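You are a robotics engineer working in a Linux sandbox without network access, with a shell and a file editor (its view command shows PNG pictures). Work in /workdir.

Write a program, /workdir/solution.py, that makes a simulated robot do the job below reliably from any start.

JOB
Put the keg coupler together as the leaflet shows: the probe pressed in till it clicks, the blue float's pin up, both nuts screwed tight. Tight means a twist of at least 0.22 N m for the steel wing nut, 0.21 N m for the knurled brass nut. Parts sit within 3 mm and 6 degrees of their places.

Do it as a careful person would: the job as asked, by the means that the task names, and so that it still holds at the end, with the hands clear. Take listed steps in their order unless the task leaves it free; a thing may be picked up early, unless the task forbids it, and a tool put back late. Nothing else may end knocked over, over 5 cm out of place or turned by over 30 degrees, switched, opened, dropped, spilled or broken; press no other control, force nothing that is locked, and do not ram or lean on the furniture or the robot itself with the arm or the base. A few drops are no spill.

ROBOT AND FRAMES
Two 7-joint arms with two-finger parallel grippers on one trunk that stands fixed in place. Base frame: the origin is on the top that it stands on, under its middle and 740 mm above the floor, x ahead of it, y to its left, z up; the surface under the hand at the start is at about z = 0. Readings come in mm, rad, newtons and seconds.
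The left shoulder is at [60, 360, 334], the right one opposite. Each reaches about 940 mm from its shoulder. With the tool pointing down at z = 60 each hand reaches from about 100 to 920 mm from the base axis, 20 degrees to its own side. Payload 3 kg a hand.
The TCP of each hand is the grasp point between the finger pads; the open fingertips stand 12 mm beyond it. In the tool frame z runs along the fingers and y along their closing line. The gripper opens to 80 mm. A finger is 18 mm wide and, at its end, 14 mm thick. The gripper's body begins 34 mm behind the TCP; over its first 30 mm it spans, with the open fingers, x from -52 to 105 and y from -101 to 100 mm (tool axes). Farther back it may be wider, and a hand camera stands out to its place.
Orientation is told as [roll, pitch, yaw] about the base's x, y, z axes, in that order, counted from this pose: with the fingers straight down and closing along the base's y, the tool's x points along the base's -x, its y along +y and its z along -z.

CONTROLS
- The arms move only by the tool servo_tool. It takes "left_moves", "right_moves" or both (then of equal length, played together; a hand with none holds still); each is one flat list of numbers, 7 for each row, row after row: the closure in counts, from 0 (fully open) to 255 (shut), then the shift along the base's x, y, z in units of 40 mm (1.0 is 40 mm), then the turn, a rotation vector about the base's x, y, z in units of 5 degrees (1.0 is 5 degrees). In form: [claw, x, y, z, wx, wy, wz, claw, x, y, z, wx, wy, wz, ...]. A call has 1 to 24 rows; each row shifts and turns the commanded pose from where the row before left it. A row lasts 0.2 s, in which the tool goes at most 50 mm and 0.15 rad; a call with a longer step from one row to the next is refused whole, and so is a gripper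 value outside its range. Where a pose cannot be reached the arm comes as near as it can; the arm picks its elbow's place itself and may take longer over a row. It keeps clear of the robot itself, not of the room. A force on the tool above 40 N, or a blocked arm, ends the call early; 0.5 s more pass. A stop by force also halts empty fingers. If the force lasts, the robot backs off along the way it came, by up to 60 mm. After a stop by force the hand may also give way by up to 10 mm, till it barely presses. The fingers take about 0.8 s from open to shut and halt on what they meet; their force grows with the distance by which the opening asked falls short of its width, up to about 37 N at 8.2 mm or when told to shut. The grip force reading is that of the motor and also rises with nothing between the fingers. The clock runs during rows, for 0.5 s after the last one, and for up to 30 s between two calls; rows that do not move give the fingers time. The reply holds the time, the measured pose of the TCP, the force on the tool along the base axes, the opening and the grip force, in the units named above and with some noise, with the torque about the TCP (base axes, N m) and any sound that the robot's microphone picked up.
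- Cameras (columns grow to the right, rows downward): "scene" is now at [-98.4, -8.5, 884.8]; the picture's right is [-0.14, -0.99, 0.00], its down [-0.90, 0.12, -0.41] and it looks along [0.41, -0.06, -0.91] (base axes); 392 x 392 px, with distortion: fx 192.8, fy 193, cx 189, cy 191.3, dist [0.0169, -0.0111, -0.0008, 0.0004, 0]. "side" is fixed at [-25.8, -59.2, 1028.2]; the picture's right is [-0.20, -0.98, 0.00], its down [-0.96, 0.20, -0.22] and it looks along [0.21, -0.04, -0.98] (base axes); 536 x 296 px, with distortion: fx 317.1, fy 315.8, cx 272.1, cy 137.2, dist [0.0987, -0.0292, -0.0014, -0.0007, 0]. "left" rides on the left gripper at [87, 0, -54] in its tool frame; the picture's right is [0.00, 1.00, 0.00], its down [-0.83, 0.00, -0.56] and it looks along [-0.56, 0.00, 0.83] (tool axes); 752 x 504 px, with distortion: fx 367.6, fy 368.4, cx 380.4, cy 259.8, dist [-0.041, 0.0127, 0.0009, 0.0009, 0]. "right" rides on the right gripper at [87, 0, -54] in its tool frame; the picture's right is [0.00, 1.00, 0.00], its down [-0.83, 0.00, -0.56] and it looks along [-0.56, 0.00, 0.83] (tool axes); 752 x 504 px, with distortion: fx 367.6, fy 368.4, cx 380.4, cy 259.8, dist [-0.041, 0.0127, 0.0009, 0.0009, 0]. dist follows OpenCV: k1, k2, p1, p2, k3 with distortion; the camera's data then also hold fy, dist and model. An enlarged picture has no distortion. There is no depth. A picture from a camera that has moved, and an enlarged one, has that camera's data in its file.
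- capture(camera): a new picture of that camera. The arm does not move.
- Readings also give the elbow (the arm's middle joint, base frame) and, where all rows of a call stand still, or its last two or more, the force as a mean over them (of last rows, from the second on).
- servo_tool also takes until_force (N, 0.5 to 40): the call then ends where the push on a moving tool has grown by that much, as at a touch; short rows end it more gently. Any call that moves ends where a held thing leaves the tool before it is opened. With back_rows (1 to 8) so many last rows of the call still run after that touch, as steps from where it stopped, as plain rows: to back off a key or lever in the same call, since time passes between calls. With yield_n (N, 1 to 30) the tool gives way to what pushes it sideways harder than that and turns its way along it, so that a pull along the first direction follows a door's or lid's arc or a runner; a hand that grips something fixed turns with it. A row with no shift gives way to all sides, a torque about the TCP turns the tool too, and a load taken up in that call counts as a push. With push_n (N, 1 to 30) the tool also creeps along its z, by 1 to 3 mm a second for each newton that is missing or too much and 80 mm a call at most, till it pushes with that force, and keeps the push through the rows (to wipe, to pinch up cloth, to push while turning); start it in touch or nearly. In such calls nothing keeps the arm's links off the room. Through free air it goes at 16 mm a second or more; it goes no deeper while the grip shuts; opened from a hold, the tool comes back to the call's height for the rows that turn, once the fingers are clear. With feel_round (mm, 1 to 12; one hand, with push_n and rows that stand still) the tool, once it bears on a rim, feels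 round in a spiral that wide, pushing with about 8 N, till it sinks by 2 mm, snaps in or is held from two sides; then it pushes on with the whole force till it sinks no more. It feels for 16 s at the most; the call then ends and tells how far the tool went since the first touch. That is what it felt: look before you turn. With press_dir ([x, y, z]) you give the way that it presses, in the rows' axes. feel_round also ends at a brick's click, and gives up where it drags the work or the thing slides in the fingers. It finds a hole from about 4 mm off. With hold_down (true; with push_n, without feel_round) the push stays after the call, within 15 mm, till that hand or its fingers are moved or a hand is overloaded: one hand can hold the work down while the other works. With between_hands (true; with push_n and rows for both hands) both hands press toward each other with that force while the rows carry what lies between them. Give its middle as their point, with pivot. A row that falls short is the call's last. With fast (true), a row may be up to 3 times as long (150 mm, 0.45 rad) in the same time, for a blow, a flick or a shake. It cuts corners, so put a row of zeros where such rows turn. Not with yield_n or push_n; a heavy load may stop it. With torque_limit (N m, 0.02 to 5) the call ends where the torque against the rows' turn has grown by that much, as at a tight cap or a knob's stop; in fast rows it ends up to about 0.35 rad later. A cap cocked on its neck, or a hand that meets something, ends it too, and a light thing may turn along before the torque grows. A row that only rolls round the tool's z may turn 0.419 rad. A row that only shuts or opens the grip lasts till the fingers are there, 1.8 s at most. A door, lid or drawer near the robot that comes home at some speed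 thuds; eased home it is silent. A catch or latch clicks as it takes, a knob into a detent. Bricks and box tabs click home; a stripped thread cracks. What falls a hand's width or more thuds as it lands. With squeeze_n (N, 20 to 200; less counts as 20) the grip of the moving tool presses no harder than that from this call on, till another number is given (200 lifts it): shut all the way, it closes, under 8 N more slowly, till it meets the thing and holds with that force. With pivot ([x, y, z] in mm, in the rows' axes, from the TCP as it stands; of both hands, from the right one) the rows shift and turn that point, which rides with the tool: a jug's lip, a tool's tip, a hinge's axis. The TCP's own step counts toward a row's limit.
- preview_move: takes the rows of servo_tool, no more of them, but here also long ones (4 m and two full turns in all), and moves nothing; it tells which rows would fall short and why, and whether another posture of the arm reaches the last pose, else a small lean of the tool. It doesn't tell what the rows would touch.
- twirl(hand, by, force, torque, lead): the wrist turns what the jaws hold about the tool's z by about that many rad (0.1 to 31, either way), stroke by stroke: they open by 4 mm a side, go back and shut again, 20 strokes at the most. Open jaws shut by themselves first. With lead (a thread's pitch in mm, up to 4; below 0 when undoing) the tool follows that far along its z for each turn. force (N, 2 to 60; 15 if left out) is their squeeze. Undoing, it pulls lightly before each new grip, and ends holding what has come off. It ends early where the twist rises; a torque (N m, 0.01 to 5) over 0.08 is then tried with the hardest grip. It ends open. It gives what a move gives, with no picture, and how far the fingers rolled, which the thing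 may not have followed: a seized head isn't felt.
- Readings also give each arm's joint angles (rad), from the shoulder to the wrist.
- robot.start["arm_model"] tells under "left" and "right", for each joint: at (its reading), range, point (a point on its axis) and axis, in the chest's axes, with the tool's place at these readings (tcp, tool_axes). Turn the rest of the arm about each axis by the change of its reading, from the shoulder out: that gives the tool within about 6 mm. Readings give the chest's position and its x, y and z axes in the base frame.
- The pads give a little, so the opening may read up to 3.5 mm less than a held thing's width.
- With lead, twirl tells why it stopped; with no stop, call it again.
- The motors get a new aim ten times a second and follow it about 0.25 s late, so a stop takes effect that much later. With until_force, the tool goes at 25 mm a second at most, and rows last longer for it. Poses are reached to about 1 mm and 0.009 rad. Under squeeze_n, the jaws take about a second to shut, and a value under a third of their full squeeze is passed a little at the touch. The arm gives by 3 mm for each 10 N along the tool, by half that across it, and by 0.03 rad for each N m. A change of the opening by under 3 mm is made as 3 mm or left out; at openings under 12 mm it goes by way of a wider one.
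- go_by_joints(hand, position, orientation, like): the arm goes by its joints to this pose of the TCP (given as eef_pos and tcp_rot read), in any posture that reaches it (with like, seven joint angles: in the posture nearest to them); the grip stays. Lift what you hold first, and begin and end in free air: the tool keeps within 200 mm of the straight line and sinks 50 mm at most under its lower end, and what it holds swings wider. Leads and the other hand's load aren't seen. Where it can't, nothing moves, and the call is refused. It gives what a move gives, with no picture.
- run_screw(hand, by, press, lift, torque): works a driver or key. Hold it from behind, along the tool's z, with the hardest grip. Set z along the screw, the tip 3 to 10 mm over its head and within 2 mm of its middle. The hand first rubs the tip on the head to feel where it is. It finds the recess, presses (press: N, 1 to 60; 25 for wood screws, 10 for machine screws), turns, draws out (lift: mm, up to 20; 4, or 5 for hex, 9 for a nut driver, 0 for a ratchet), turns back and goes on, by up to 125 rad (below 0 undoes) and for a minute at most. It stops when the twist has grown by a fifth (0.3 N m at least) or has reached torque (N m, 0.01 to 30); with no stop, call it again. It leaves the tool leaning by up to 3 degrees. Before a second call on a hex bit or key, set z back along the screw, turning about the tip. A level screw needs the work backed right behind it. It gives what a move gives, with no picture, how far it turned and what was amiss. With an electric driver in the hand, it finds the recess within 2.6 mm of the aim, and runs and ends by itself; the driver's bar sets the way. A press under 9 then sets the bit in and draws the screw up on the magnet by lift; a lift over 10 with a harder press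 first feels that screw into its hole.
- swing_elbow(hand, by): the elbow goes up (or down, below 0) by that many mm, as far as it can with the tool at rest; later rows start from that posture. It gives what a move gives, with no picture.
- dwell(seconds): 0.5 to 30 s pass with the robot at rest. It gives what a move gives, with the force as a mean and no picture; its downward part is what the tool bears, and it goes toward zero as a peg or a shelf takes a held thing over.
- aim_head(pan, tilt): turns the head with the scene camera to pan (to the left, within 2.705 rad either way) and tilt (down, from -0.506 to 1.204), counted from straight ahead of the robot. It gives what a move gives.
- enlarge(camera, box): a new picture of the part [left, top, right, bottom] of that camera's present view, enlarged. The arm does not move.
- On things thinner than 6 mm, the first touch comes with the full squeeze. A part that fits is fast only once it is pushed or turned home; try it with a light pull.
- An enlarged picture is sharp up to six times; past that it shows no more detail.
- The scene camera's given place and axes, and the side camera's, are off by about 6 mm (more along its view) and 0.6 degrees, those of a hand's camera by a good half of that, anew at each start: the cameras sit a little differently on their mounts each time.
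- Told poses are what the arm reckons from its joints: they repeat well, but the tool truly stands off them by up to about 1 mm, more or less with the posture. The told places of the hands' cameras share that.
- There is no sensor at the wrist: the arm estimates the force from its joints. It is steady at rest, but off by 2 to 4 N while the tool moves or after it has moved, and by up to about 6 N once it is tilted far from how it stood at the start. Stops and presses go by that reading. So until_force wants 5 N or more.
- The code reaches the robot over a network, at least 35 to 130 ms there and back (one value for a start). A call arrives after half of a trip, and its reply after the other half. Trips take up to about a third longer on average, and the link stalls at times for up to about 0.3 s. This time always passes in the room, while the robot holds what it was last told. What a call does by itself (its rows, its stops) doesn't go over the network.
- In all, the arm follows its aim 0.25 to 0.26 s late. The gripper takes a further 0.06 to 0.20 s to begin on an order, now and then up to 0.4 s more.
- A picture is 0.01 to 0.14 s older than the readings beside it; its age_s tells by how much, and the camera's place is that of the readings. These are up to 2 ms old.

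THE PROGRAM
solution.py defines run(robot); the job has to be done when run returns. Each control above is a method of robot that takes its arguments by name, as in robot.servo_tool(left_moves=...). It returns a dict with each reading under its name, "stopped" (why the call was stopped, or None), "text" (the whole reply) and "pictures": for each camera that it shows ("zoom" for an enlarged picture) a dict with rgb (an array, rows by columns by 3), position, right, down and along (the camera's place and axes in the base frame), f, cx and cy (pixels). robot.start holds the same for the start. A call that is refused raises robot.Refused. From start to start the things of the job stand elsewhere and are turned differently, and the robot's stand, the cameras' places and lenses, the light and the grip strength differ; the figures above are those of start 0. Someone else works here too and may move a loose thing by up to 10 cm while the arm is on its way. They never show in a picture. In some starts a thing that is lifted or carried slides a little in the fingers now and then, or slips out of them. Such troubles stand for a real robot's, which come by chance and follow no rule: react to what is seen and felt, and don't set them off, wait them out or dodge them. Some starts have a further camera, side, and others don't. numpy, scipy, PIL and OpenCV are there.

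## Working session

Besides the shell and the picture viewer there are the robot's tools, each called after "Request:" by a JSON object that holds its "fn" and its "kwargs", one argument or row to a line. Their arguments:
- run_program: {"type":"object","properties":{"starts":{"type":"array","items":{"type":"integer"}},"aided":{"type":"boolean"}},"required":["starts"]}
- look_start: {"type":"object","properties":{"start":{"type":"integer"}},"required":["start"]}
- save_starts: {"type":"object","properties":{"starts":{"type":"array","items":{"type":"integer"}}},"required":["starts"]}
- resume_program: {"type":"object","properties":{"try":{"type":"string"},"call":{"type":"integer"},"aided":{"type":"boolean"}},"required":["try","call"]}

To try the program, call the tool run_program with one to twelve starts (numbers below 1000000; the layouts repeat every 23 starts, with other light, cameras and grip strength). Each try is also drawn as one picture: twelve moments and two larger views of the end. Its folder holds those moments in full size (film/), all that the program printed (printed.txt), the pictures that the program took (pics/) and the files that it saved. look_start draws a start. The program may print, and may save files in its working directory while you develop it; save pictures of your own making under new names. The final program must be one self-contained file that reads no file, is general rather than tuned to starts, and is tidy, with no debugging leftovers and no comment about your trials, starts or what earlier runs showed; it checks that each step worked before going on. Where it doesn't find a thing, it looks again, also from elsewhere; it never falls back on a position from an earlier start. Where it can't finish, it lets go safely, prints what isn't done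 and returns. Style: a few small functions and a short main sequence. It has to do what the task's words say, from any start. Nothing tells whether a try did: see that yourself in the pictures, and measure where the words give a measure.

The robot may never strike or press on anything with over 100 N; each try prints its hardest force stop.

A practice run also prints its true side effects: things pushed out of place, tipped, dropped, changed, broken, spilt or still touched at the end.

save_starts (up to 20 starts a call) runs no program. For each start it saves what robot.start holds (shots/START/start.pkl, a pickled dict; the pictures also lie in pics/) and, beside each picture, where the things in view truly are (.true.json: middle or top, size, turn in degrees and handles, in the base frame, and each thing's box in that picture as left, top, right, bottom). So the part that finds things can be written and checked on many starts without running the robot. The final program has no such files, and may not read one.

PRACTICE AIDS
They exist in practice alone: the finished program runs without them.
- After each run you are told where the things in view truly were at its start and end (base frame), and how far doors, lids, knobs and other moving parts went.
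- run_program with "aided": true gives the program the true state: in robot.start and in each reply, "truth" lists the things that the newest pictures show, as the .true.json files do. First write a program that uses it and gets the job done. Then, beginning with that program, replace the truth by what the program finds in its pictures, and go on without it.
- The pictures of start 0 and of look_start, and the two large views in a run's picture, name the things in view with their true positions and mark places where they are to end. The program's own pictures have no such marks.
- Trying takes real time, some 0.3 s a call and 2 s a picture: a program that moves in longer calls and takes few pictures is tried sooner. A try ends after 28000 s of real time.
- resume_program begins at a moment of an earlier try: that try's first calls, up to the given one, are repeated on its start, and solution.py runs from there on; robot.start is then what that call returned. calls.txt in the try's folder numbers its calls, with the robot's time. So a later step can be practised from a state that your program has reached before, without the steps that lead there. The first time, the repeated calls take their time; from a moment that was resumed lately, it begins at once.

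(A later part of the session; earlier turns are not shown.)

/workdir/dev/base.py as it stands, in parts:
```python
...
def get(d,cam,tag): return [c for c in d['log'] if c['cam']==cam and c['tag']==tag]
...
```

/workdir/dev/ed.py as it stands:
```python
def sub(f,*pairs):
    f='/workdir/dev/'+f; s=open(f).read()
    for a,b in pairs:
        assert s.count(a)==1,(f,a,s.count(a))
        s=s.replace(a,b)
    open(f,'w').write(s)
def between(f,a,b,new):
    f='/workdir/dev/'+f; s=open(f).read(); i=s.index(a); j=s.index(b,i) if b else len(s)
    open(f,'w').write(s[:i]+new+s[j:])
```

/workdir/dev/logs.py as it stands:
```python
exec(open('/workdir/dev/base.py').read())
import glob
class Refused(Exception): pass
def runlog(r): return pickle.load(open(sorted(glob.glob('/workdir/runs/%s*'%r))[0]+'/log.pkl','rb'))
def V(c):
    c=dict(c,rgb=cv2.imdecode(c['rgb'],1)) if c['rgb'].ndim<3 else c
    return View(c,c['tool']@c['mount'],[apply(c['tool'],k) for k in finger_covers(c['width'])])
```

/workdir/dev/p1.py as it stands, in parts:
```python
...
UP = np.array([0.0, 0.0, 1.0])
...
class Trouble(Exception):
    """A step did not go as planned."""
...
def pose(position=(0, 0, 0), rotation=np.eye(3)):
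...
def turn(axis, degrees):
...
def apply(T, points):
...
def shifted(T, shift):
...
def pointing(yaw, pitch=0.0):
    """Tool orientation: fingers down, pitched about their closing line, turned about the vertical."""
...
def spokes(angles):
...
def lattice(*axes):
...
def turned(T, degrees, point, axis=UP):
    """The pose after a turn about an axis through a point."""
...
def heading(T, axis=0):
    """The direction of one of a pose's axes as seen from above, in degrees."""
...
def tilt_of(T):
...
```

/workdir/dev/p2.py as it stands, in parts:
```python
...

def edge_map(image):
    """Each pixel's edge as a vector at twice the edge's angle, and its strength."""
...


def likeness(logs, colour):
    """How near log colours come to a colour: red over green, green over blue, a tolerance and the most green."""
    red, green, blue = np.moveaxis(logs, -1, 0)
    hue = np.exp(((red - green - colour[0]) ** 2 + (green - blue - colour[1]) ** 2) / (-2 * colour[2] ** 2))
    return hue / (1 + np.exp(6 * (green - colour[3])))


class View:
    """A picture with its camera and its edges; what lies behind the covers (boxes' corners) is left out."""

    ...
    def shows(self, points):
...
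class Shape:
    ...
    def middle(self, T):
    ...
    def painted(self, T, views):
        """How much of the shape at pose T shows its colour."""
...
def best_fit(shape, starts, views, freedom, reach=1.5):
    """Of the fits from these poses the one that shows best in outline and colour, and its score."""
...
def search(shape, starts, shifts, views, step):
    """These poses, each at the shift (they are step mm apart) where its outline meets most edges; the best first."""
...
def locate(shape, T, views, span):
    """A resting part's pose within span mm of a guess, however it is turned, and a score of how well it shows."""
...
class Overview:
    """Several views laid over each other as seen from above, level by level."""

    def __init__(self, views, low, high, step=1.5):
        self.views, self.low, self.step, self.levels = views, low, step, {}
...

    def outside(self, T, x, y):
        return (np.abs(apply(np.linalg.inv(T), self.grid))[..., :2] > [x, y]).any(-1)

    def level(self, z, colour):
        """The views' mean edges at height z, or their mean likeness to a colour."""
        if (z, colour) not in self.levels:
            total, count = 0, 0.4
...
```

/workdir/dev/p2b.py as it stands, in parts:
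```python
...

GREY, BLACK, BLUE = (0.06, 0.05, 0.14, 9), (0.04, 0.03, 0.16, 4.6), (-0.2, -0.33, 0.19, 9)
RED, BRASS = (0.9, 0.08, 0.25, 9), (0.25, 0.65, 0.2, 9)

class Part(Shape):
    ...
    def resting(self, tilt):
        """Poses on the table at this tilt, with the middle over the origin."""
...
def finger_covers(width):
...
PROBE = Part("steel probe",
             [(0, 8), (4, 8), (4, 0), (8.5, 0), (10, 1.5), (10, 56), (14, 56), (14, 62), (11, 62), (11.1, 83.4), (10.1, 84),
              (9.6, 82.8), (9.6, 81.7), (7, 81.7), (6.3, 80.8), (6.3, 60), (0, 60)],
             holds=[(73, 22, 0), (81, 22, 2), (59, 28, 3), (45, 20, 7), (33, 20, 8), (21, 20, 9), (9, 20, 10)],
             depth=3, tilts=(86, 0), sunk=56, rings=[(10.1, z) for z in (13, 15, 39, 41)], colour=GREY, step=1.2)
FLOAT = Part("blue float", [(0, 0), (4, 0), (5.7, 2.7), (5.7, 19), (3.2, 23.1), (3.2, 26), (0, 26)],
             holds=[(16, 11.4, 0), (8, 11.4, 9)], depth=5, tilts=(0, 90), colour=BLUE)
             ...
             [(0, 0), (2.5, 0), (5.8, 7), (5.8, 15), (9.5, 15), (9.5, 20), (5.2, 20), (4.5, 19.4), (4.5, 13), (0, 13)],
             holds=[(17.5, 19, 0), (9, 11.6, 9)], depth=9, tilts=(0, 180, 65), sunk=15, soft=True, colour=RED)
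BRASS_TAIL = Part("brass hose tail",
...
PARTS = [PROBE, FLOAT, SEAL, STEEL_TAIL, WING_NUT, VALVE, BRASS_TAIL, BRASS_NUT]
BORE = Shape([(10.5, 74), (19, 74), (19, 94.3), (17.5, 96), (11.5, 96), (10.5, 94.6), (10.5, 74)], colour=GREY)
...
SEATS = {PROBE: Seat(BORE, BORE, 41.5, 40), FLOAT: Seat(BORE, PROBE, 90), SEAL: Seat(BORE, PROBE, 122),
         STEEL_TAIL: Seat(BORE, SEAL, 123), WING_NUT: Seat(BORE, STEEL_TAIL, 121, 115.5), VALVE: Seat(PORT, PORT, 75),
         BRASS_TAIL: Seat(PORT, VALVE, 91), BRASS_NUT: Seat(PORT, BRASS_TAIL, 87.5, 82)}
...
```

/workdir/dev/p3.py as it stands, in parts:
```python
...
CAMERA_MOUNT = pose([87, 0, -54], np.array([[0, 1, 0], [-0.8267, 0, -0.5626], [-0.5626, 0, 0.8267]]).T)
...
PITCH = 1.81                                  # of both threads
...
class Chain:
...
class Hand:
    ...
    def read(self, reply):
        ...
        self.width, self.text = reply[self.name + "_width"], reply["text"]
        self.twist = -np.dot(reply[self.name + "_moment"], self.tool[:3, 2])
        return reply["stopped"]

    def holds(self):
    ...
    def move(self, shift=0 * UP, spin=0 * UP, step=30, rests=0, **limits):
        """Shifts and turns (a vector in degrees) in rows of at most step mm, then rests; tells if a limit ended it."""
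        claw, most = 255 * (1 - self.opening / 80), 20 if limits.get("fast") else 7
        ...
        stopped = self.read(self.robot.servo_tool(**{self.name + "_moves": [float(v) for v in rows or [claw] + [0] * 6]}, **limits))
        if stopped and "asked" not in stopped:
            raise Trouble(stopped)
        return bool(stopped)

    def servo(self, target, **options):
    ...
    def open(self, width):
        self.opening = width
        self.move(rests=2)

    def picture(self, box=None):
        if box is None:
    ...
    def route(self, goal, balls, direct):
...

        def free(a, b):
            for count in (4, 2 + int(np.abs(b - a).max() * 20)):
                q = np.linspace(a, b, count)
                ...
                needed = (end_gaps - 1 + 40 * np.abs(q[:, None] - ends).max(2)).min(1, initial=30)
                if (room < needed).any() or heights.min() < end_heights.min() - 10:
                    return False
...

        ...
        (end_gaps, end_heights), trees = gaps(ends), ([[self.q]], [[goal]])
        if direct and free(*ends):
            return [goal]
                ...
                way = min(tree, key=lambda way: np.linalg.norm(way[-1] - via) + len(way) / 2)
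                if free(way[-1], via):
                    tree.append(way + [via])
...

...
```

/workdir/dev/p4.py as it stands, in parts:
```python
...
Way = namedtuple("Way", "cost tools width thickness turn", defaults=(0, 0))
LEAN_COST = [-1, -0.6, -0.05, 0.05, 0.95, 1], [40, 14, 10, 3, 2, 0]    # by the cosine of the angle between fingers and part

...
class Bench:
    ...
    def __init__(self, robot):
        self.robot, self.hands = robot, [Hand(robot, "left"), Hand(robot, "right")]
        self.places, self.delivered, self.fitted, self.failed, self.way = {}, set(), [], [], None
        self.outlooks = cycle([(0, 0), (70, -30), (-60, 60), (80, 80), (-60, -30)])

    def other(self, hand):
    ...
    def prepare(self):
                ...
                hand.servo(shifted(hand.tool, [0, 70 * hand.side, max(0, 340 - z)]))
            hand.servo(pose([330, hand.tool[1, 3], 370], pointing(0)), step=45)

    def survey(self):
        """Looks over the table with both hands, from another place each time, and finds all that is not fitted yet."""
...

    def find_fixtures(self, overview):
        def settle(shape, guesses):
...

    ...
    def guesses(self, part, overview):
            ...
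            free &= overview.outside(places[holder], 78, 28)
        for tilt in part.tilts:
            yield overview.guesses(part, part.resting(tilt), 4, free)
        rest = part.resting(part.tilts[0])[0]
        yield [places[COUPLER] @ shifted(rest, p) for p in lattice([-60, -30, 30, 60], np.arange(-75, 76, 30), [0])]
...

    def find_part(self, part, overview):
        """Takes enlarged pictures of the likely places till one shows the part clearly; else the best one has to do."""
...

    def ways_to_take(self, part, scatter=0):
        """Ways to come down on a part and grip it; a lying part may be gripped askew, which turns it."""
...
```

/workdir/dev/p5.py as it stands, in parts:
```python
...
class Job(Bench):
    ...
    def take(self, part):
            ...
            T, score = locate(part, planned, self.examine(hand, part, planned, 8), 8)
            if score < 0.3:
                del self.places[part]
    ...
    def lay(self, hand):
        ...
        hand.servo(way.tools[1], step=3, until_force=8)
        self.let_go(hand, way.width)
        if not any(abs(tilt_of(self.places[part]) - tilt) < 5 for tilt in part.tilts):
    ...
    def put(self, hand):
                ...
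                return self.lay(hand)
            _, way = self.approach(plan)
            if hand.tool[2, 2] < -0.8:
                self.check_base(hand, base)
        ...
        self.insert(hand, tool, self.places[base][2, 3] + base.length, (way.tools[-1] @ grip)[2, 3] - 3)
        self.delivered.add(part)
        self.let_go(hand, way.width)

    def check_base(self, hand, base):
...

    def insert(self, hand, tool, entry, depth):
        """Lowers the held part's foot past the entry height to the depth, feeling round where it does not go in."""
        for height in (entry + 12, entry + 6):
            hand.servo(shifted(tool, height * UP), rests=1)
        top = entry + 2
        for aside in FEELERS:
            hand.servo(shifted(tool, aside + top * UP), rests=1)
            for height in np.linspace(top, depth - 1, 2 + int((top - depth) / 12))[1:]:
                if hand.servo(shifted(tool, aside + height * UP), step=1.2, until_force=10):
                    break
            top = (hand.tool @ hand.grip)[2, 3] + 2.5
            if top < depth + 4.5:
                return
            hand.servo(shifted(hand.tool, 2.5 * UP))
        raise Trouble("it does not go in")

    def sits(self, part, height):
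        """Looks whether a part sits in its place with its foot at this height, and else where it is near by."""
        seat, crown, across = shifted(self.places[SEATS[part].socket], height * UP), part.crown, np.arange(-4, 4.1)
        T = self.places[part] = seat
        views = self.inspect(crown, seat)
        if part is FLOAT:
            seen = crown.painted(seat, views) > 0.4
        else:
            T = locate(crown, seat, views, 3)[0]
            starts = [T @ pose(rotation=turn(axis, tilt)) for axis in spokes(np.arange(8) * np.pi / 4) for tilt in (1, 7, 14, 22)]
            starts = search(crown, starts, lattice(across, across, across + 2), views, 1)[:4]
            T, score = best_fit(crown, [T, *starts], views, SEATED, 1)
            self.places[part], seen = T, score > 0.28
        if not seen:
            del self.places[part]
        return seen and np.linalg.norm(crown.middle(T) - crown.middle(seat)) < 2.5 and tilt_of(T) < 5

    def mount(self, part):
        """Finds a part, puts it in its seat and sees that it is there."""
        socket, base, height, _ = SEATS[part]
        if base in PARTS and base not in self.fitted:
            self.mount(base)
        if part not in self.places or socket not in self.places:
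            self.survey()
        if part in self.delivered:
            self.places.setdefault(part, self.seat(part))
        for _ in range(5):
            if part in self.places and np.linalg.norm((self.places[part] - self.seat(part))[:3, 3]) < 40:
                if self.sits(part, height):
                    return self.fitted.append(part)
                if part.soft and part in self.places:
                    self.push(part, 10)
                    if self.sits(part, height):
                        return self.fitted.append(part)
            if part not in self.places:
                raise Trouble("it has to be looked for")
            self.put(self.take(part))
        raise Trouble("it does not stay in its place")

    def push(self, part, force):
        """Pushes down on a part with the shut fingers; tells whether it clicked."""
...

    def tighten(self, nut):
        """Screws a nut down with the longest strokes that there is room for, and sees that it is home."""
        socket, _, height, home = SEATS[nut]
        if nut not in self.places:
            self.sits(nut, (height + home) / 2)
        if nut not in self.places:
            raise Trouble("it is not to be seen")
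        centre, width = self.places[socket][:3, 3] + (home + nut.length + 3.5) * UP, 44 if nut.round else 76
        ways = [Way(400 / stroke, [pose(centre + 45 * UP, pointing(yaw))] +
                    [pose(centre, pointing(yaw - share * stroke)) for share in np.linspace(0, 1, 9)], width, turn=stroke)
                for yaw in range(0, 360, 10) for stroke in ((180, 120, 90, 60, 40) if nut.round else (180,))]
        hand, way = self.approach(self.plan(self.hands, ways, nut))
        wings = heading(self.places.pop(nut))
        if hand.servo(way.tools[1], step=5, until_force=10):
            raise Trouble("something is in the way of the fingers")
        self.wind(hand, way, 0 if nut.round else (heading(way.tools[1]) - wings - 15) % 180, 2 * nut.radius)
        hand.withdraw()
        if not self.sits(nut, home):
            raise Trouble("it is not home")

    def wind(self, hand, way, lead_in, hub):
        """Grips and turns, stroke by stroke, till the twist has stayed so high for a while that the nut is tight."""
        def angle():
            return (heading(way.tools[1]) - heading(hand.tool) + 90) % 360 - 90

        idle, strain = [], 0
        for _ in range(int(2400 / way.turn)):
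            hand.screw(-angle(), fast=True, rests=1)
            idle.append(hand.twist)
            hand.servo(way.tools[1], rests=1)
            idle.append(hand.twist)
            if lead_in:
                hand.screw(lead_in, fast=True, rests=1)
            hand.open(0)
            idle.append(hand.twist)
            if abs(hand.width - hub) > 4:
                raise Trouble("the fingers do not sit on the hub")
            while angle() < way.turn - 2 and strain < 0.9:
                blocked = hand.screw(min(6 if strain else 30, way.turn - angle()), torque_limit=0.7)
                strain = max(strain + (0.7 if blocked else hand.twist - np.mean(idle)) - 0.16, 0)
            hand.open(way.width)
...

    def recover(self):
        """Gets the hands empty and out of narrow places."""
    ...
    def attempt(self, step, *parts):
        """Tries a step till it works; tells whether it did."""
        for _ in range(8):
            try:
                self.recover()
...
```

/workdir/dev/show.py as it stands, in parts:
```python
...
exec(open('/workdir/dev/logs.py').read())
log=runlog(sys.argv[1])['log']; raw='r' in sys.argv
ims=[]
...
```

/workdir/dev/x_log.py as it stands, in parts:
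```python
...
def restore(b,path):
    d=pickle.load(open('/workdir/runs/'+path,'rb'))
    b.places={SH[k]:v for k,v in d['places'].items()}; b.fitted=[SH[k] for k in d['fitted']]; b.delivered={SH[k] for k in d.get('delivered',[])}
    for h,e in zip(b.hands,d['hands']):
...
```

```bash
cd /workdir/runs; grep -h "check_base" 030_*/notes.txt | grep -E "PORT|BORE|PROBE" | cut -c1-150 | awk '{$1="";$2="";print}' | sed 's/\[ */[/g' | cut -c11-130 | head -50; grep -h "asked" 030_start0/moves.txt | sed 's/.*Mz[-0-9.]* //' | sed 's/[0-9.]\+/#/g' | sort | uniq -c; grep -h "insert " 030_*/notes.txt | grep -E "NUT" | cut -c1-140
```

```text
se fit PROBE.crown [329.8 -49.8 40.7][0.01 -0. 1. ] d[0.2 0. -0.1] v2 0.47 p0.85 err[0. 0.1 0.7] tilt0
se fit PROBE.crown [330.4 -49.8 41.1][-0. 0. 1.] d[0.2 0.2 0.4] v2 0.46 p0.79 err[0.3 0.3 1.1] tilt0
se fit PORT [329.6 -110.4 0.4][0. 0. 1.] d[0.1 -0.3 0.4] v2 0.68 p0.86
se fit PROBE.crown [329. -49.3 40.7][0.01 -0.01 1. ] d[-0.6 0.1 0.2] v2 0.45 p0.92 err[-0.7 0.4 0.7] tilt0
se fit PROBE.crown [329.6 -49.7 40.1][-0. -0. 1.] d[-0. -0.1 -0.6] v2 0.45 p0.79 err[-0.5 0.2 0.1] tilt0
se fit PORT [330.4 -110.2 0.4][-0. 0. 1.] d[-0. -0.2 0.4] v2 0.54 p0.89
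se fit PROBE.crown [329.6 -50.1 40.5][0.01 0. 1. ] d[0. -0.5 -0.4] v2 0.49 p0.92 err[-0.1 -0.1 0.5] tilt0
se fit PROBE.crown [330.2 -50.1 40.5][0. 0. 1.] d[0.2 -0. 0.1] v2 0.46 p0.73 err[0.3 -0.1 0.5] tilt0
se fit PORT [329.5 -110.3 0.7][0.01 0. 1. ] d[-0.4 -0.3 0.7] v2 0.57 p0.86
se fit PROBE.crown [379.8 -50.2 40.9][0.01 0. 1. ] d[0.1 -0.5 0.2] v2 0.5 p0.95 err[0. -0.2 0.9] tilt0
se fit PROBE.crown [380.5 -50.7 40.9][0. 0. 1.] d[0.3 -0.2 -0. ] v2 0.48 p0.84 err[0.5 -0.5 0.9] tilt0
se fit PORT [379.5 -110.3 0.9][0.01 0. 1. ] d[-0.2 -0.4 0.9] v2 0.61 p0.92
se fit PROBE.crown [330.1 -50.1 40.1][-0. 0. 1.] d[-0.3 0.2 -0.8] v2 0.49 p0.87 err[-0.1 -0.1 0.1] tilt0
se fit PROBE.crown [329.5 -50. 40.2][0. 0. 1.] d[-0.1 0.1 0.1] v2 0.49 p0.73 err[-0.4 0. 0.2] tilt0
se fit PORT [329.5 -109.8 -0.2][0. -0. 1.] d[-0.3 0.6 -0.2] v2 0.68 p0.92
se fit PROBE.crown [330.4 -49.8 40.3][-0. 0. 1.] d[0. 0.3 -0.3] v2 0.52 p0.91 err[0.3 0.2 0.3] tilt0
se fit PROBE.crown [329.9 -50.5 40.5][0. 0.01 1. ] d[-0.2 -0.3 0.2] v2 0.48 p0.75 err[0. -0.2 0.5] tilt0
se fit PORT [329.7 -110.2 0. ][0. 0. 1.] d[-0.4 -0.1 0. ] v2 0.62 p0.89
se fit PORT [330.1 -110.6 0.3][0. 0. 1.] d[0.3 -0.2 0.3] v2 0.66 p0.91
se fit PROBE.crown [330.1 -50.1 40.3][0. -0. 1.] d[0.1 -0.1 -0.5] v2 0.51 p0.85 err[0.1 -0.1 0.3] tilt0
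se fit PROBE.crown [329.8 -49.7 40.6][0. 0. 1.] d[-0.1 0.7 0.3] v2 0.46 p0.81 err[-0.1 0.4 0.6] tilt0
se fit PROBE.crown [329.5 -50.5 40. ][-0. 0. 1.] d[-0.8 -0.4 -0.8] v2 0.48 p0.91 err[-0.6 -0.3 -0. ] tilt0
se fit PROBE.crown [329.5 -49.9 40.7][0. -0. 1.] d[0.3 0.2 0.7] v2 0.49 p0.78 err[-0.4 -0. 0.7] tilt0
se fit PORT [329.8 -110.9 0.8][0. 0.01 1. ] d[-0.1 -0.1 0.8] v2 0.59 p0.82
se fit PROBE.crown [380. -50.1 40.8][0. 0. 1.] d[0.2 0.2 0.1] v2 0.51 p0.80 err[0.1 0.1 0.8] tilt0
se fit PROBE.crown [379.6 -50.4 40.2][0. -0. 1.] d[-0.3 -0.7 -0.6] v2 0.44 p0.74 err[-0.2 -0.5 0.2] tilt0
se fit PORT [379.6 -110.7 0.4][0. 0. 1.] d[-0.1 -1.1 0.4] v2 0.64 p0.90
      1 heard: snap | stopped in row # (left hand): the force on the tool changed by as much as was asked; the commanded pose now lies on the row's line, as far along as the tool got
     15 stopped in row # (left hand): the force on the tool changed by as much as was asked; the commanded pose now lies on the row's line, as far along as the tool got
      1 stopped in row # (right hand): the force on the tool changed by as much as was asked; the commanded pose now lies on the row's line, as far along as the tool got
[108 c449] insert WING_NUT entry 168.21 depth 121.0 off [-0.2 -0.3] foot 122.32 calls 8
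[134 c666] insert BRASS_NUT entry 128.82 depth 87.5 off [0.8 0.4] foot 87.89 calls 7
[58 c267] insert WING_NUT entry 167.47 depth 121.0 off [ 0.5 -0.4] foot 121.68 calls 8
[83 c472] insert BRASS_NUT entry 128.58 depth 87.5 off [-0.8  0.3] foot 88.06 calls 7
[65 c274] insert WING_NUT entry 167.39 depth 121.0 off [-0.2  0.6] foot 121.88 calls 8
[90 c528] insert BRASS_NUT entry 129.29 depth 87.5 off [0.5 1.8] foot 95.84 calls 44
[96 c569] insert BRASS_NUT entry 129.01 depth 87.5 off [-0.4 -0.6] foot 88.55 calls 7
[67 c273] insert WING_NUT entry 167.37 depth 121.0 off [0.4 0.1] foot 122.22 calls 8
[98 c506] insert BRASS_NUT entry 129.11 depth 87.5 off [-0.9 -0.4] foot 88.12 calls 7
[60 c293] insert WING_NUT entry 166.91 depth 121.0 off [0.1 0. ] foot 121.29 calls 7
[107 c612] insert BRASS_NUT entry 128.8 depth 87.5 off [-0.4 -0.2] foot 88.73 calls 7
[58 c261] insert WING_NUT entry 167.0 depth 121.0 off [-0.4  1.2] foot 122.11 calls 8
[89 c526] insert BRASS_NUT entry 128.39 depth 87.5 off [-0.2  0.3] foot 88.11 calls 7
[80 c325] insert WING_NUT entry 167.64 depth 121.0 off [-0.1  1. ] foot 121.57 calls 8
[128 c610] insert BRASS_NUT entry 128.78 depth 87.5 off [ 0.3 -0.1] foot 88.75 calls 7
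[65 c277] insert WING_NUT entry 167.46 depth 121.0 off [ 0.3 -0.3] foot 122.24 calls 8
[96 c504] insert BRASS_NUT entry 129.13 depth 87.5 off [-0.1  0.9] foot 88.08 calls 7
[72 c298] insert WING_NUT entry 167.07 depth 121.0 off [0.7 0.8] foot 122.21 calls 8
[97 c523] insert BRASS_NUT entry 129.0 depth 87.5 off [-0.4 -0.3] foot 88.23 calls 7
```

```bash
cd /workdir/dev; cat > /tmp/e1.py <<'E'
exec(open('/workdir/dev/sim.py').read())
b=bench(1)
for h in b.hands: h.q=PARKED; h.tool=h.chain.forward(PARKED[None])[0][0]
L,R=b.hands
for (x,y,pitch,yaw) in [(260,150,34,0),(40,150,60,0),(40,150,55,0),(0,150,60,0),(40,170,34,0),(40,170,45,0),(20,170,60,20),(20,170,60,-20),(60,150,60,0),(100,150,60,0),(100,170,55,0)]:
    out=[]
    qs={}
    for h in b.hands:
        T=aimed([x,y*h.side,0],420,pointing(yaw*h.side,pitch))
        o=b.other(h); balls=np.vstack([b.things(),o.body(qs.get(o,PARKED))])
        (q,),(c,)=h.postures(T[None],balls); qs[h]=q
        out.append((T[:3,3].round(),round(c,1),hand_gaps([T],80,np.vstack([balls,h.foot])).round()))
    print(x,y,pitch,yaw,out)
for xy in [(-99,197),(-100,-200),(-20,150),(-120,120),(60,200),(100,0),(120,100),(-100,400),(200,420),(300,470),(200,-440),(500,-420),(560,250),(600,400)]:
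    cs=[]
    for yaw in (0,60,120,200,280):
        b.places[PROBE]=shifted(turned(PROBE.resting(86)[0],yaw,0*UP),[*xy,0])
        c,h,w,q=b.plan_to_take(PROBE); cs.append(round(c))if h else cs.append(None)
    print(xy,cs,flush=True)
E
OMP_NUM_THREADS=1 python3 /tmp/e1.py
```

```text
260 150 34 0 [(array([300., 150., 327.]), np.float64(0.4), array([60.])), (array([ 300., -150.,  327.]), np.float64(0.4), array([60.]))]
40 150 60 0 [(array([219., 150., 276.]), np.float64(0.5), array([60.])), (array([ 219., -150.,  276.]), np.float64(0.5), array([60.]))]
40 150 55 0 [(array([195., 150., 290.]), np.float64(0.8), array([60.])), (array([ 195., -150.,  290.]), np.float64(0.8), array([60.]))]
0 150 60 0 [(array([179., 150., 276.]), np.float64(0.9), array([60.])), (array([ 179., -150.,  276.]), np.float64(0.9), array([60.]))]
40 170 34 0 [(array([ 80., 170., 327.]), np.float64(2.5), array([-6.])), (array([  80., -170.,  327.]), np.float64(1.7), array([-6.]))]
40 170 45 0 [(array([142., 170., 313.]), np.float64(1.3), array([25.])), (array([ 142., -170.,  313.]), np.float64(1.3), array([25.]))]
20 170 60 20 [(array([188., 231., 276.]), np.float64(1.4), array([12.])), (array([ 188., -231.,  276.]), np.float64(1.4), array([12.]))]
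20 170 60 -20 [(array([188., 109., 276.]), np.float64(0.5), array([60.])), (array([ 188., -109.,  276.]), np.float64(inf), array([-55.]))]
60 150 60 0 [(array([239., 150., 276.]), np.float64(0.5), array([57.])), (array([ 239., -150.,  276.]), np.float64(0.5), array([60.]))]
100 150 60 0 [(array([279., 150., 276.]), np.float64(0.4), array([48.])), (array([ 279., -150.,  276.]), np.float64(0.4), array([60.]))]
100 170 55 0 [(array([255., 170., 290.]), np.float64(0.4), array([60.])), (array([ 255., -170.,  290.]), np.float64(0.4), array([60.]))]
(-99, 197) [21, 21, 14, 7, 25]
(-100, -200) [22, 22, 8, 9, 20]
(-20, 150) [17, 24, 26, 41, 26]
(-120, 120) [21, 13, 10, 9, 18]
(60, 200) [31, 25, 27, 15, 10]
(100, 0) [6, 8, 29, 28, 12]
(120, 100) [19, 94, None, 17, None]
(-100, 400) [30, 34, None, 9, None]
(200, 420) [16, None, 41, 51, None]
(300, 470) [None, 35, 29, None, 7]
(200, -440) [8, 22, 27, 29, 8]
(500, -420) [None, None, None, None, 53]
(560, 250) [5, 5, 5, 5, 6]
(600, 400) [11, 10, 9, 5, 6]
```

```bash
cd /workdir/dev; cat > /tmp/ed1.py <<'E'
import sys; sys.path.insert(0,'/workdir/dev')
from ed import *
# ---- p2: glare
between('p2.py','def likeness(','class View','''def likeness(logs, colour):
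    """How near log colours come to a colour."""
    red, green, blue = np.moveaxis(logs, -1, 0)
    hue = np.exp(((red - green - colour.red) ** 2 + (green - blue - colour.green) ** 2) / (-2 * colour.spread ** 2))
    return np.maximum(hue / (1 + np.exp(6 * (green - colour.brightest))), np.float32(colour.glare) * (green > 5.58))


''')
sub('p2.py',('def edge_map(image):','''# Logs of red over green and of green over blue, their spread, the most green, and how much a white glint counts.
Colour = namedtuple("Colour", "red green spread brightest glare", defaults=(9, 0))


def edge_map(image):'''),
('    def outside(self, T, x, y):\n        return (np.abs(apply(np.linalg.inv(T), self.grid))[..., :2] > [x, y]).any(-1)\n',
 '    def outside(self, T, x, y):\n        return (np.abs(apply(np.linalg.inv(T), self.grid))[..., :2] > [x, y]).any(-1)\n\n    def away(self, point, distance):\n        return np.linalg.norm(self.grid[..., :2] - point[:2], axis=-1) > distance\n'),
('def __init__(self, views, low, high, step=1.5):','def __init__(self, views, low=(-130, -470), high=(620, 510), step=1.5):'))
sub('p2b.py',('''GREY, BLACK, BLUE = (0.06, 0.05, 0.14, 9), (0.04, 0.03, 0.16, 4.6), (-0.2, -0.33, 0.19, 9)
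RED, BRASS = (0.9, 0.08, 0.25, 9), (0.25, 0.65, 0.2, 9)''','''GREY, BLACK, BLUE = Colour(0.06, 0.05, 0.14), Colour(0.04, 0.03, 0.16, brightest=4.6), Colour(-0.2, -0.33, 0.19)
RED, BRASS = Colour(0.9, 0.08, 0.25), Colour(0.25, 0.65, 0.2, glare=0.6)'''),
('sunk=15, soft=True, colour=RED)','sunk=15, soft=True, colour=RED,\n             core=spokes(np.arange(24) * 2.4) * np.tile([[7.3], [7.3], [3]], (8, 1)) + np.outer([17.5, 17.5, 9] * 8, UP))'))
# ---- p3
sub('p3.py',
('''        if stopped and "asked" not in stopped:
            raise Trouble(stopped)
        return bool(stopped)
''','''        expected = not count or "until_force" in limits or "torque_limit" in limits
        if stopped and ("left the tool" in stopped or not expected):
            raise Trouble(stopped)
        return stopped or ""
'''),
('then rests; tells if a limit ended it.','then rests; tells what stopped it.'),
('''        self.opening = width
        self.move(rests=2)
''','''        self.opening = width
        if all(self.move(rests=2) for _ in range(3)):
            raise Trouble("the fingers are blocked")
'''),
('        def free(a, b):\n','        def free(a, b, rise):\n'),
('if (room < needed).any() or heights.min() < end_heights.min() - 10:','if (room < needed).any() or heights.min() < end_heights.min() - 10 or heights.max() > end_heights.max() + rise:'),
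('direct and free(*ends):','direct and free(*ends, 150):'),
('if free(way[-1], via):','if free(way[-1], via, 700 * spread):'))
# ---- p4
sub('p4.py',
('''        self.places, self.delivered, self.fitted, self.failed, self.way = {}, set(), [], [], None
        self.outlooks = cycle([(0, 0), (70, -30), (-60, 60), (80, 80), (-60, -30)])
''','''        self.places, self.delivered, self.fitted, self.failed, self.way = {}, set(), set(), [], None
        self.offsets = cycle([(0, 0), (70, -30), (-60, 60), (80, 80), (-60, -30)])
'''),
('''            hand.servo(pose([330, hand.tool[1, 3], 370], pointing(0)), step=45)
''','''            for aside in (-np.inf, 170):
                hand.servo(pose([330, hand.side * max(hand.side * hand.tool[1, 3], aside), 370], pointing(0)), step=45)
'''),
('LEAN_COST = ','OUTLOOKS = (40, 150, 60), (300, 300, 34), (430, 140, 25)    # the point looked at, and the hand\'s pitch\nFAINT, CLEAR = 0.3, 0.42                                    # scores of a part that may be there, and that is\nLEAN_COST = '))
between('p4.py','    def survey(self):','    def find_fixtures','''    def look_from(self, x, y, pitch):
        """A view from each hand of its own side of the table."""
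        for hand in self.hands:
            self.go(hand, aimed([x, y * hand.side, 0], 420, pointing(0, pitch)))
            if hand.mount is CAMERA_MOUNT:
                hand.calibrate()
        if any(hand.mount is CAMERA_MOUNT for hand in self.hands):
            raise Trouble("a camera does not show its fingers clearly")
        return [hand.look() for hand in self.hands]

    def survey(self, wanted):
        """Finds all that is not fitted yet, from another place each time; for the wanted part it looks further."""
        x, y = next(self.offsets)
        for hand in sorted(self.hands, key=lambda hand: hand.tool[2, 3]):
            hand.open(80)
            self.go(hand, pose([330, (170 + y) * hand.side, 370], pointing(0)))
        pictures = [(hand, hand.tool, hand.picture()) for hand in self.hands]
        views = self.look_from(260 + x, 150 + y, 34)
        views[:0] = [View(picture, tool @ hand.mount, [apply(tool, cover) for cover in finger_covers(80)])
                     for hand, tool, picture in pictures]
        self.find_fixtures(Overview(views, (-20, -430), (620, 400), 2.5))
        self.places = {shape: T for shape, T in self.places.items() if shape in self.fitted or shape not in PARTS}
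        overview = Overview(views)
        scores = {part: self.find_part(part, overview, FAINT) for part in PARTS if part not in self.fitted}
        for outlook in OUTLOOKS:
            if scores[wanted] < CLEAR:
                scores[wanted] = self.find_part(wanted, Overview(self.look_from(*outlook)), scores[wanted])
        if BORE not in self.places:
            self.find_sockets()
        if wanted not in self.places:
            raise Trouble("it is nowhere to be seen")

''')
sub('p4.py',('''        for tilt in part.tilts:
            yield overview.guesses(part, part.resting(tilt), 4, free)
''','''        for x, y, _, radius in [(0, 0, 0, 65), *(hand.foot[0] for hand in self.hands)]:
            free &= overview.away([x, y], radius)
        for other in set(PARTS) & set(places) - {part}:
            free &= overview.away(other.middle(places[other]), other.radius)
        for tilt in part.tilts:
            yield overview.guesses(part, part.resting(tilt), 6, free)
'''))
between('p4.py','    def find_part(','    def ways_to_take','''    def find_part(self, part, overview, best):
        """Takes enlarged pictures of the likely places till one shows the part clearly; gives the best score."""
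        span = 6 + part.length / 7
        for guesses in self.guesses(part, overview):
            found = [locate(part, shifted(T, self.floor(part.middle(T)) * UP), overview.views, span) for T in guesses]
            for T, _ in sorted(found, key=lambda found: -found[1])[:3]:
                shown = [view.shows(apply(T, part.core)).mean() - np.linalg.norm(view.eye - T[:3, 3]) / 1000
                         for view in overview.views[-2:]]
                view = self.hands[np.argmax(shown)].look(part.middle(T), part.size + 4 + span)
                spot = np.r_[part.middle(T)[:2], self.floor(part.middle(T))]
                others = [shifted(part.resting(tilt)[0], spot) for tilt in part.tilts if abs(tilt - tilt_of(T)) > 10]
                for T, score in [locate(part, T, [view], span / 2), *(locate(part, T, [view], span) for T in others)]:
                    if score > best:
                        self.places[part], best = T, score
                if best > CLEAR:
                    return best
        return best

''')
# ---- p5
sub('p5.py',('if score < 0.3:','if score < FAINT:'),
('''            _, way = self.approach(plan)
''','''            self.delivered.add(part)
            _, way = self.approach(plan)
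'''),
('''        self.delivered.add(part)
        self.let_go''','''        self.let_go'''))
between('p5.py','    def insert(','    def sits','''    def insert(self, hand, tool, entry, depth):
        """Lowers the held part's foot past the entry height to the depth, feeling round where it does not go in.

        A nut follows its hose tail first and the axis of its thread later.
        """
        def at(height, aside=0):
            return shifted(tool, aside + height * UP + drift * np.interp(entry - height, [20, 30], [0, 1]))

        top, drift = entry + 2, (self.places[SEATS[hand.part].socket] - self.seat(hand.part))[:3, 3] * [1, 1, 0]
        for height in (entry + 12, entry + 6):
            hand.servo(at(height), rests=1)
        for aside in FEELERS:
            hand.servo(at(top, aside), rests=1)
            for height in np.linspace(top, depth - 1, 2 + int((top - depth) / 12))[1:]:
                if hand.servo(at(height, aside), step=1.2, until_force=10):
                    break
            top = (hand.tool @ hand.grip)[2, 3] + 2.5
            if top < depth + 4.5:
                return
            hand.servo(shifted(hand.tool, 2.5 * UP))
        raise Trouble("it does not go in")

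''')
between('p5.py','    def sits(','    def push','''    def sits(self, part, height):
        """Looks whether a part sits in its place with its foot down to this height, and else where it is near by."""
        seat, crown, across = shifted(self.places[SEATS[part].socket], height * UP), part.crown, np.arange(-4, 4.1)
        T = self.places[part] = seat
        views, lowest = self.inspect(crown, seat), (SEATS[part].home or height) - height - 2.5
        if part is FLOAT:
            seen = crown.painted(seat, views) > 0.4
        else:
            T = locate(crown, seat, views, 3)[0]
            starts = [T @ pose(rotation=turn(axis, tilt)) for axis in spokes(np.arange(8) * np.pi / 4) for tilt in (1, 7, 14, 22)]
            starts = search(crown, starts, lattice(across, across, np.arange(lowest, 6.5)), views, 1)[:4]
            T, score = best_fit(crown, [T, *starts], views, SEATED, 1)
            self.places[part], seen = T, score > 0.28
        if not seen:
            del self.places[part]
        x, y, z = crown.middle(T) - crown.middle(seat)
        return seen and np.hypot(x, y) < 2.4 and lowest < z < 2.4 and tilt_of(T) < 5

    def settled(self, part):
        """Whether a part that was brought to its seat sits in it; a soft one that lies askew gets a push."""
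        seat = self.seat(part)
        if np.linalg.norm((self.places.get(part, seat) - seat)[:3, 3]) > 40:
            return False
        if self.sits(part, seat[2, 3]):
            return True
        if not (part.soft and part in self.places):
            return False
        self.push(part, 10)
        return self.sits(part, seat[2, 3])

    def mount(self, part):
        """Finds a part, puts it in its seat and sees that it is there."""
        socket, base = SEATS[part][:2]
        if base in PARTS and base not in self.fitted:
            self.mount(base)
        self.fitted.discard(part)
        for _ in range(4):
            if part in self.delivered and self.settled(part):
                return self.fitted.add(part)
            if part not in self.places or socket not in self.places:
                self.survey(part)
            self.put(self.take(part))
        raise Trouble("it is not in its place yet")

''')
between('p5.py','    def tighten(','    def recover','''    def tighten(self, nut):
        """Screws a nut down with the longest strokes that there is room for, and sees that it is home."""
        if nut not in self.places or nut not in self.fitted:
            self.mount(nut)
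        socket, _, _, home = SEATS[nut]
        centre, width = self.places[socket][:3, 3] + (home + nut.length + 3.5) * UP, 44 if nut.round else 76
        ways = [Way(400 / stroke, [pose(centre + 45 * UP, pointing(yaw))] +
                    [pose(centre, pointing(yaw - share * stroke)) for share in np.linspace(0, 1, 9)], width, turn=stroke)
                for yaw in range(0, 360, 10) for stroke in ((180, 120, 90, 60, 40) if nut.round else (180,))]
        hand, way = self.approach(self.plan(self.hands, ways, nut))
        wings = heading(self.places.pop(nut))
        if hand.servo(way.tools[1], step=5, until_force=10):
            raise Trouble("something is in the way of the fingers")
        self.wind(hand, way, nut, wings)
        hand.withdraw()
        if not self.sits(nut, home):
            raise Trouble("it is not home")

    def wind(self, hand, way, nut, wings):
        """Turns a nut round by round, till after two rounds in a row it has borne more than the twist asked for.

        Wings stop the fingers; on a round nut they slide, so its twist is tried apart.
        """
        def angle():
            return (heading(way.tools[1]) - heading(hand.tool) + 90) % 360 - 90

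        def grip(at):
            hand.screw(-angle(), fast=True, rests=1)
            hand.servo(way.tools[1], rests=1)
            hand.screw(at, fast=True, rests=1)
            hand.open(0)
            if abs(hand.width - 2 * nut.radius) > 4:
                raise Trouble("the fingers do not sit on the hub")

        hub, proofs = 0 if nut.round else heading(way.tools[1]) - wings - 15, 0
        for _ in range(9):
            for _ in range(360 // way.turn):
                grip(0 if nut.round else (hub + 10) % 180 - 10)
                tight = "asked" in hand.screw(way.turn - angle(), torque_limit=0.7)
                hub = angle()
                hand.open(way.width)
                if tight:
                    break
            if nut.round and not tight:
                grip(0)
                tight = hand.read(self.robot.twirl(hand=hand.name, by=0.3, force=60, torque=0.25, lead=PITCH))
                hand.open(way.width)
            proofs = proofs + 1 if tight else 0
            if proofs == 2:
                return
        raise Trouble("it does not get tight")

''')
sub('p5.py',('        for _ in range(8):\n            try:','        for _ in range(10):\n            try:'))
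sub('x_log.py',("b.fitted=[SH[k] for k in d['fitted']]","b.fitted={SH[k] for k in d['fitted']}"))
E
python3 /tmp/ed1.py; ./mk x_log.py; cd ../runs; grep -h "torque" 03[0-3]*/moves.txt | sed 's/.*Mz[-0-9.]* //' | sed 's/[0-9.]\+/#/g' | sort | uniq -c; grep -h "wind" 030_start0/moves.txt | head -60 | tail -32 | cut -c1-150
```

```text
     12 fingers rolled: # | strokes: # | stopped: the twist at the wrist rose to the torque asked for
     47 stopped in row # (left hand): the torque grew by the amount asked; the commanded pose is now the measured one
c498 865 r1.1 move<open<wind l [330.2, -50.1, 136.6] w76.1 F[0.5, 0.4, -0.5] Mz0.1 
c499 868 r1.9 move<screw<wind l [330.1, -50.4, 137.8] w76.1 F[0.4, 0.5, -0.4] Mz-0.04 
c500 869 r0.8 move<wind<tighten l [330.0, -50.5, 136.7] w76.1 F[0.6, 1.1, -0.8] Mz-0.06 
c501 870 r1.6 move<open<wind l [329.6, -50.0, 136.6] w28.6 F[2.2, 1.4, -1.3] Mz0.08 
c502 872 r2.7 move<screw<wind l [329.9, -49.7, 136.6] w28.6 F[0.8, 0.8, -1.2] Mz-0.04 
c503 874 r2.5 move<screw<wind l [330.1, -49.8, 136.5] w28.6 F[1.4, 1.4, -1.4] Mz0.04 
c504 875 r3.1 move<screw<wind l [330.1, -49.8, 136.3] w28.6 F[2.5, -0.1, -1.0] Mz-0.05 
c505 877 r2.6 move<screw<wind l [330.2, -50.0, 136.2] w28.6 F[2.9, -1.6, -0.9] Mz0.05 
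c506 879 r2.4 move<screw<wind l [329.9, -50.1, 136.0] w28.6 F[4.0, -1.8, -1.2] Mz0.0 
c507 880 r3.2 move<screw<wind l [329.9, -50.3, 135.9] w28.6 F[2.7, -1.3, -0.1] Mz-0.04 
c508 882 r1.2 move<open<wind l [328.9, -50.2, 136.0] w75.9 F[1.6, 0.7, -0.6] Mz-0.06 
c509 884 r1.6 move<screw<wind l [329.3, -50.0, 137.7] w75.9 F[1.3, -0.3, -0.6] Mz-0.02 
c510 885 r0.6 move<wind<tighten l [330.5, -50.1, 136.7] w75.9 F[1.4, 0.0, -0.5] Mz-0.08 
c511 887 r1.8 move<open<wind l [330.2, -50.2, 136.8] w28.6 F[-0.1, -0.7, -0.4] Mz-0.07 
c512 888 r3.9 move<screw<wind l [330.0, -50.3, 136.6] w28.6 F[0.3, 0.2, -0.3] Mz0.02 
c513 890 r3.4 move<screw<wind l [329.7, -50.3, 136.3] w28.6 F[0.4, 1.7, -0.7] Mz-0.04 
c514 892 r3.4 move<screw<wind l [329.5, -50.2, 136.1] w28.6 F[0.7, 1.4, -0.7] Mz0.04 
c515 893 r3.1 move<screw<wind l [329.5, -50.1, 136.0] w28.6 F[1.7, 0.4, -0.5] Mz0.05 
c516 895 r3.4 move<screw<wind l [329.6, -49.9, 135.8] w28.6 F[0.1, 0.7, 0.2] Mz-0.03 
c517 897 r4.7 move<screw<wind l [329.8, -49.8, 135.6] w28.6 F[1.4, -0.4, -0.8] Mz-0.11 
c518 900 r1.3 move<open<wind l [329.9, -49.9, 136.4] w75.6 F[1.1, -0.3, -1.1] Mz0.04 
c519 902 r2.1 move<screw<wind l [330.4, -49.9, 137.4] w75.6 F[0.6, -0.2, -1.2] Mz0.01 
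c520 904 r0.8 move<wind<tighten l [329.3, -49.8, 136.2] w75.6 F[1.3, 0.1, -0.8] Mz0.0 
c521 905 r1.6 move<open<wind l [329.6, -49.9, 136.3] w28.6 F[2.6, 1.1, -1.1] Mz-0.05 
c522 907 r4.2 move<screw<wind l [329.7, -49.9, 136.1] w28.6 F[1.7, 0.9, -0.8] Mz-0.06 
c523 908 r2.9 move<screw<wind l [329.8, -49.9, 136.0] w28.6 F[1.0, 0.1, -0.4] Mz0.02 
c524 911 r4.4 move<screw<wind l [329.8, -49.9, 135.8] w28.6 F[0.6, 0.7, -0.2] Mz-0.06 
c525 913 r4.7 move<screw<wind l [329.8, -50.0, 135.7] w28.6 F[2.2, 2.7, -3.7] Mz-0.04 
c526 915 r3.3 move<screw<wind l [330.0, -50.1, 135.6] w28.6 F[1.0, 3.7, -2.9] Mz-0.02 
c527 916 r3.3 move<screw<wind l [330.0, -50.0, 135.5] w28.6 F[1.7, 1.0, -4.8] Mz-0.05 
c528 920 r4.1 move<open<wind l [330.1, -50.3, 133.4] w76.5 F[0.7, 0.5, -1.8] Mz-0.07 
c529 923 r2.2 move<screw<wind l [329.5, -50.5, 137.7] w76.5 F[1.5, 0.5, -0.4] Mz-0.08 
```

```bash
cd /workdir/dev; cat > /tmp/ed2.py <<'E'
import sys; sys.path.insert(0,'/workdir/dev')
from ed import *
sub('p3.py',('        return reply["stopped"]\n','        return reply["stopped"] or ""\n'),('        return stopped or ""\n','        return stopped\n'),
('        self.twist = -np.dot(reply[self.name + "_moment"], self.tool[:3, 2])\n',''))
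sub('p5.py',('hub = angle()\n','hub = angle() - 15 * tight\n'),('tight = hand.read(self.robot.twirl','tight = "asked" in hand.read(self.robot.twirl'))
E
python3 /tmp/ed2.py
cat > e_grip.py <<'E'
exec(open('/workdir/dev/logs.py').read()); exec(open('/workdir/dev/p4.py').read()); exec(open('/workdir/dev/p5.py').read())
KEY=dict(zip(PARTS,['probe','float','seal','steel hose','wing','valve','brass hose','brass nut']))
class H:
    def look(s,*a): return V(s.c)
    def holds(s): return True
def old(self, hand):
        part, before, across = hand.part, hand.tool @ hand.grip, np.arange(-8, 8.1)
        view, axes = hand.look(part.middle(before), part.size + 5), hand.tool[:3, :3].T
        if part.soft and hand.width > 1.5 * part.radius:
            squash = np.diag([1, min(hand.width / 2 / part.radius, 1), 1, 1])
            view.matrix = view.matrix @ hand.tool @ squash @ np.linalg.inv(hand.tool)
        starts = [turned(before, roll, part.middle(before), axes[0]) for roll in ((0, -7, 7) if part.soft else (0,))]
        starts = [turned(T, pitch, part.middle(T), axes[1]) for T in starts for pitch in range(-24, 25, 3)]
        starts = search(part, starts, lattice(across, [0], across) @ axes, [view], 1)[:4]
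        freedom = np.diag([2, 1, 2, 0.1 if part.soft else 0.04, 0.1, 0.05]) @ np.kron(np.eye(2), axes)
        (T, score), slid = best_fit(part, [before], [view], freedom), best_fit(part, starts, [view], freedom)
        T, score = slid if slid[1] > 1.1 * score else (T, score)
        return T,score
def new(self, hand):
        part, before, across = hand.part, hand.tool @ hand.grip, np.arange(-8, 8.1)
        view, axes = hand.look(part.middle(before), part.size + 5), hand.tool[:3, :3].T
        if part.soft and hand.width > 1.5 * part.radius:
            squash = np.diag([1, min(hand.width / 2 / part.radius, 1), 1, 1])
            view.matrix = view.matrix @ hand.tool @ squash @ np.linalg.inv(hand.tool)
        pivot, normal = apply(hand.tool, part.depth * UP), np.cross(before[:3, 2], axes[1])
        starts = [turned(before, skew, pivot, normal) for skew in ((0, -4, 4, -8, 8) if part.soft or part is PROBE else (0,))]
        starts = [turned(T, pitch, part.middle(T), axes[1]) for T in starts for pitch in range(-24, 25, 3)]
        starts = search(part, starts, lattice(across, [0], across) @ axes, [view], 1)[:6]
        freedom = np.diag([2, 1, 2, 0.1 if part.soft else 0.04, 0.1, 0.05]) @ np.kron(np.eye(2), axes)
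        (T, score), slid = best_fit(part, [before], [view], freedom), best_fit(part, starts, [view], freedom)
        T, score = slid if slid[1] > 1.1 * score else (T, score)
        return T,score
for run in sys.argv[1:]:
    d=runlog(run+'/')if 0 else pickle.load(open('/workdir/runs/%s/log.pkl'%run,'rb'))
    grips={i:a for i,a in d['notes'] if a[0]=='grip'}
    for i,c in enumerate(d['log']):
        f=[f for f in c.get('fits',[]) if f[3]=='check_grip']
        if not f: continue
        p=eval(f[0][0])
        if not (p.soft or p is PROBE): continue
        h=H(); h.c=c; h.part=p; h.tool=c['tool']; h.width=c['width']; h.grip=np.linalg.inv(c['tool'])@f[0][1]
        t=[t for t in c['truth'] if KEY[p] in t['name'] and 'centre' in t]
        (A,a),(B,b)=old(0,h),new(0,h)
        if np.abs(A-B).max()>0.3 or not t or np.abs(p.middle(B)-t[0]['centre']).max()>2.5:
            e=lambda T: ((p.middle(T)-t[0]['centre']).round(1),round(tilt_of(T)-t[0]['tilt'],1)) if t else None
            print(run,i,f[0][0],round(a,2),*(e(A) or []),'->',round(b,2),*(e(B) or []),flush=True)
E
export OMP_NUM_THREADS=1; (python3 e_grip.py 030_start{0,1,2,3,6,7} > /tmp/a.txt 2>&1 & python3 e_grip.py 030_start{8,9,10,11,12,13} >/tmp/b.txt 2>&1; wait); cat /tmp/a.txt /tmp/b.txt
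```

```text
030_start0 50 PROBE 0.51 [-2.4  5.6 -2. ] -8.1 -> 0.51 [-2.4  5.6 -2. ] -8.1
030_start7 86 VALVE 0.01 [68.   5.5 62.3] -63.5 -> 0.01 [64.5  4.9 62.3] -52.7
```

```bash
cd /workdir/dev; sed -n 1,60p ../runs/030_start0/notes.txt | grep -v find_part | cut -c1-200 | sed -n 1,40p; OMP_NUM_THREADS=1 python3 - <<'E'
import re
s=open('/workdir/dev/show.py').read().replace("runlog(sys.argv[1])","pickle.load(open(sorted(glob.glob('/workdir/runs/%s'%sys.argv[1])+glob.glob('/workdir/runs/%s_*'%sys.argv[1]))[0]+'/log.pkl','rb'))")
open('/workdir/dev/show.py','w').write(s)
E
OMP_NUM_THREADS=1 python3 show.py 030_start0 48 49 50
```

```text
[0 c0] STEP prepare t 0
[0 c4] STEP mount PROBE t 5.0
[28 c47] find_sockets loc PORT [ 329.7 -109.9    0.5][0. 0. 1.] d[ 0.7  1.4 -0.1] v2 0.48 p0.87 
[30 c54] find_sockets loc BORE [329.8 -50.2   0.4][0. 0. 1.] d[ 0.6  1.  -0.1] v2 0.56 p0.82 
[30 c54] plan take L 7.48 [ 264.9 -143.4   24.7][ 0.  0. -1.] w 36.0 t 0.0
[32 c63] take loc PROBE [276.3 -72.4  18.3][-0.17 -0.98  0.05] d[-0.9 -0.8  0.1] v2 0.66 p0.91 err[0.1 0.3 0.3] tilt87
[32 c66] TROUBLE something is in the way of the fingers
[32 c66] RETRY mount PROBE t 120.1
```

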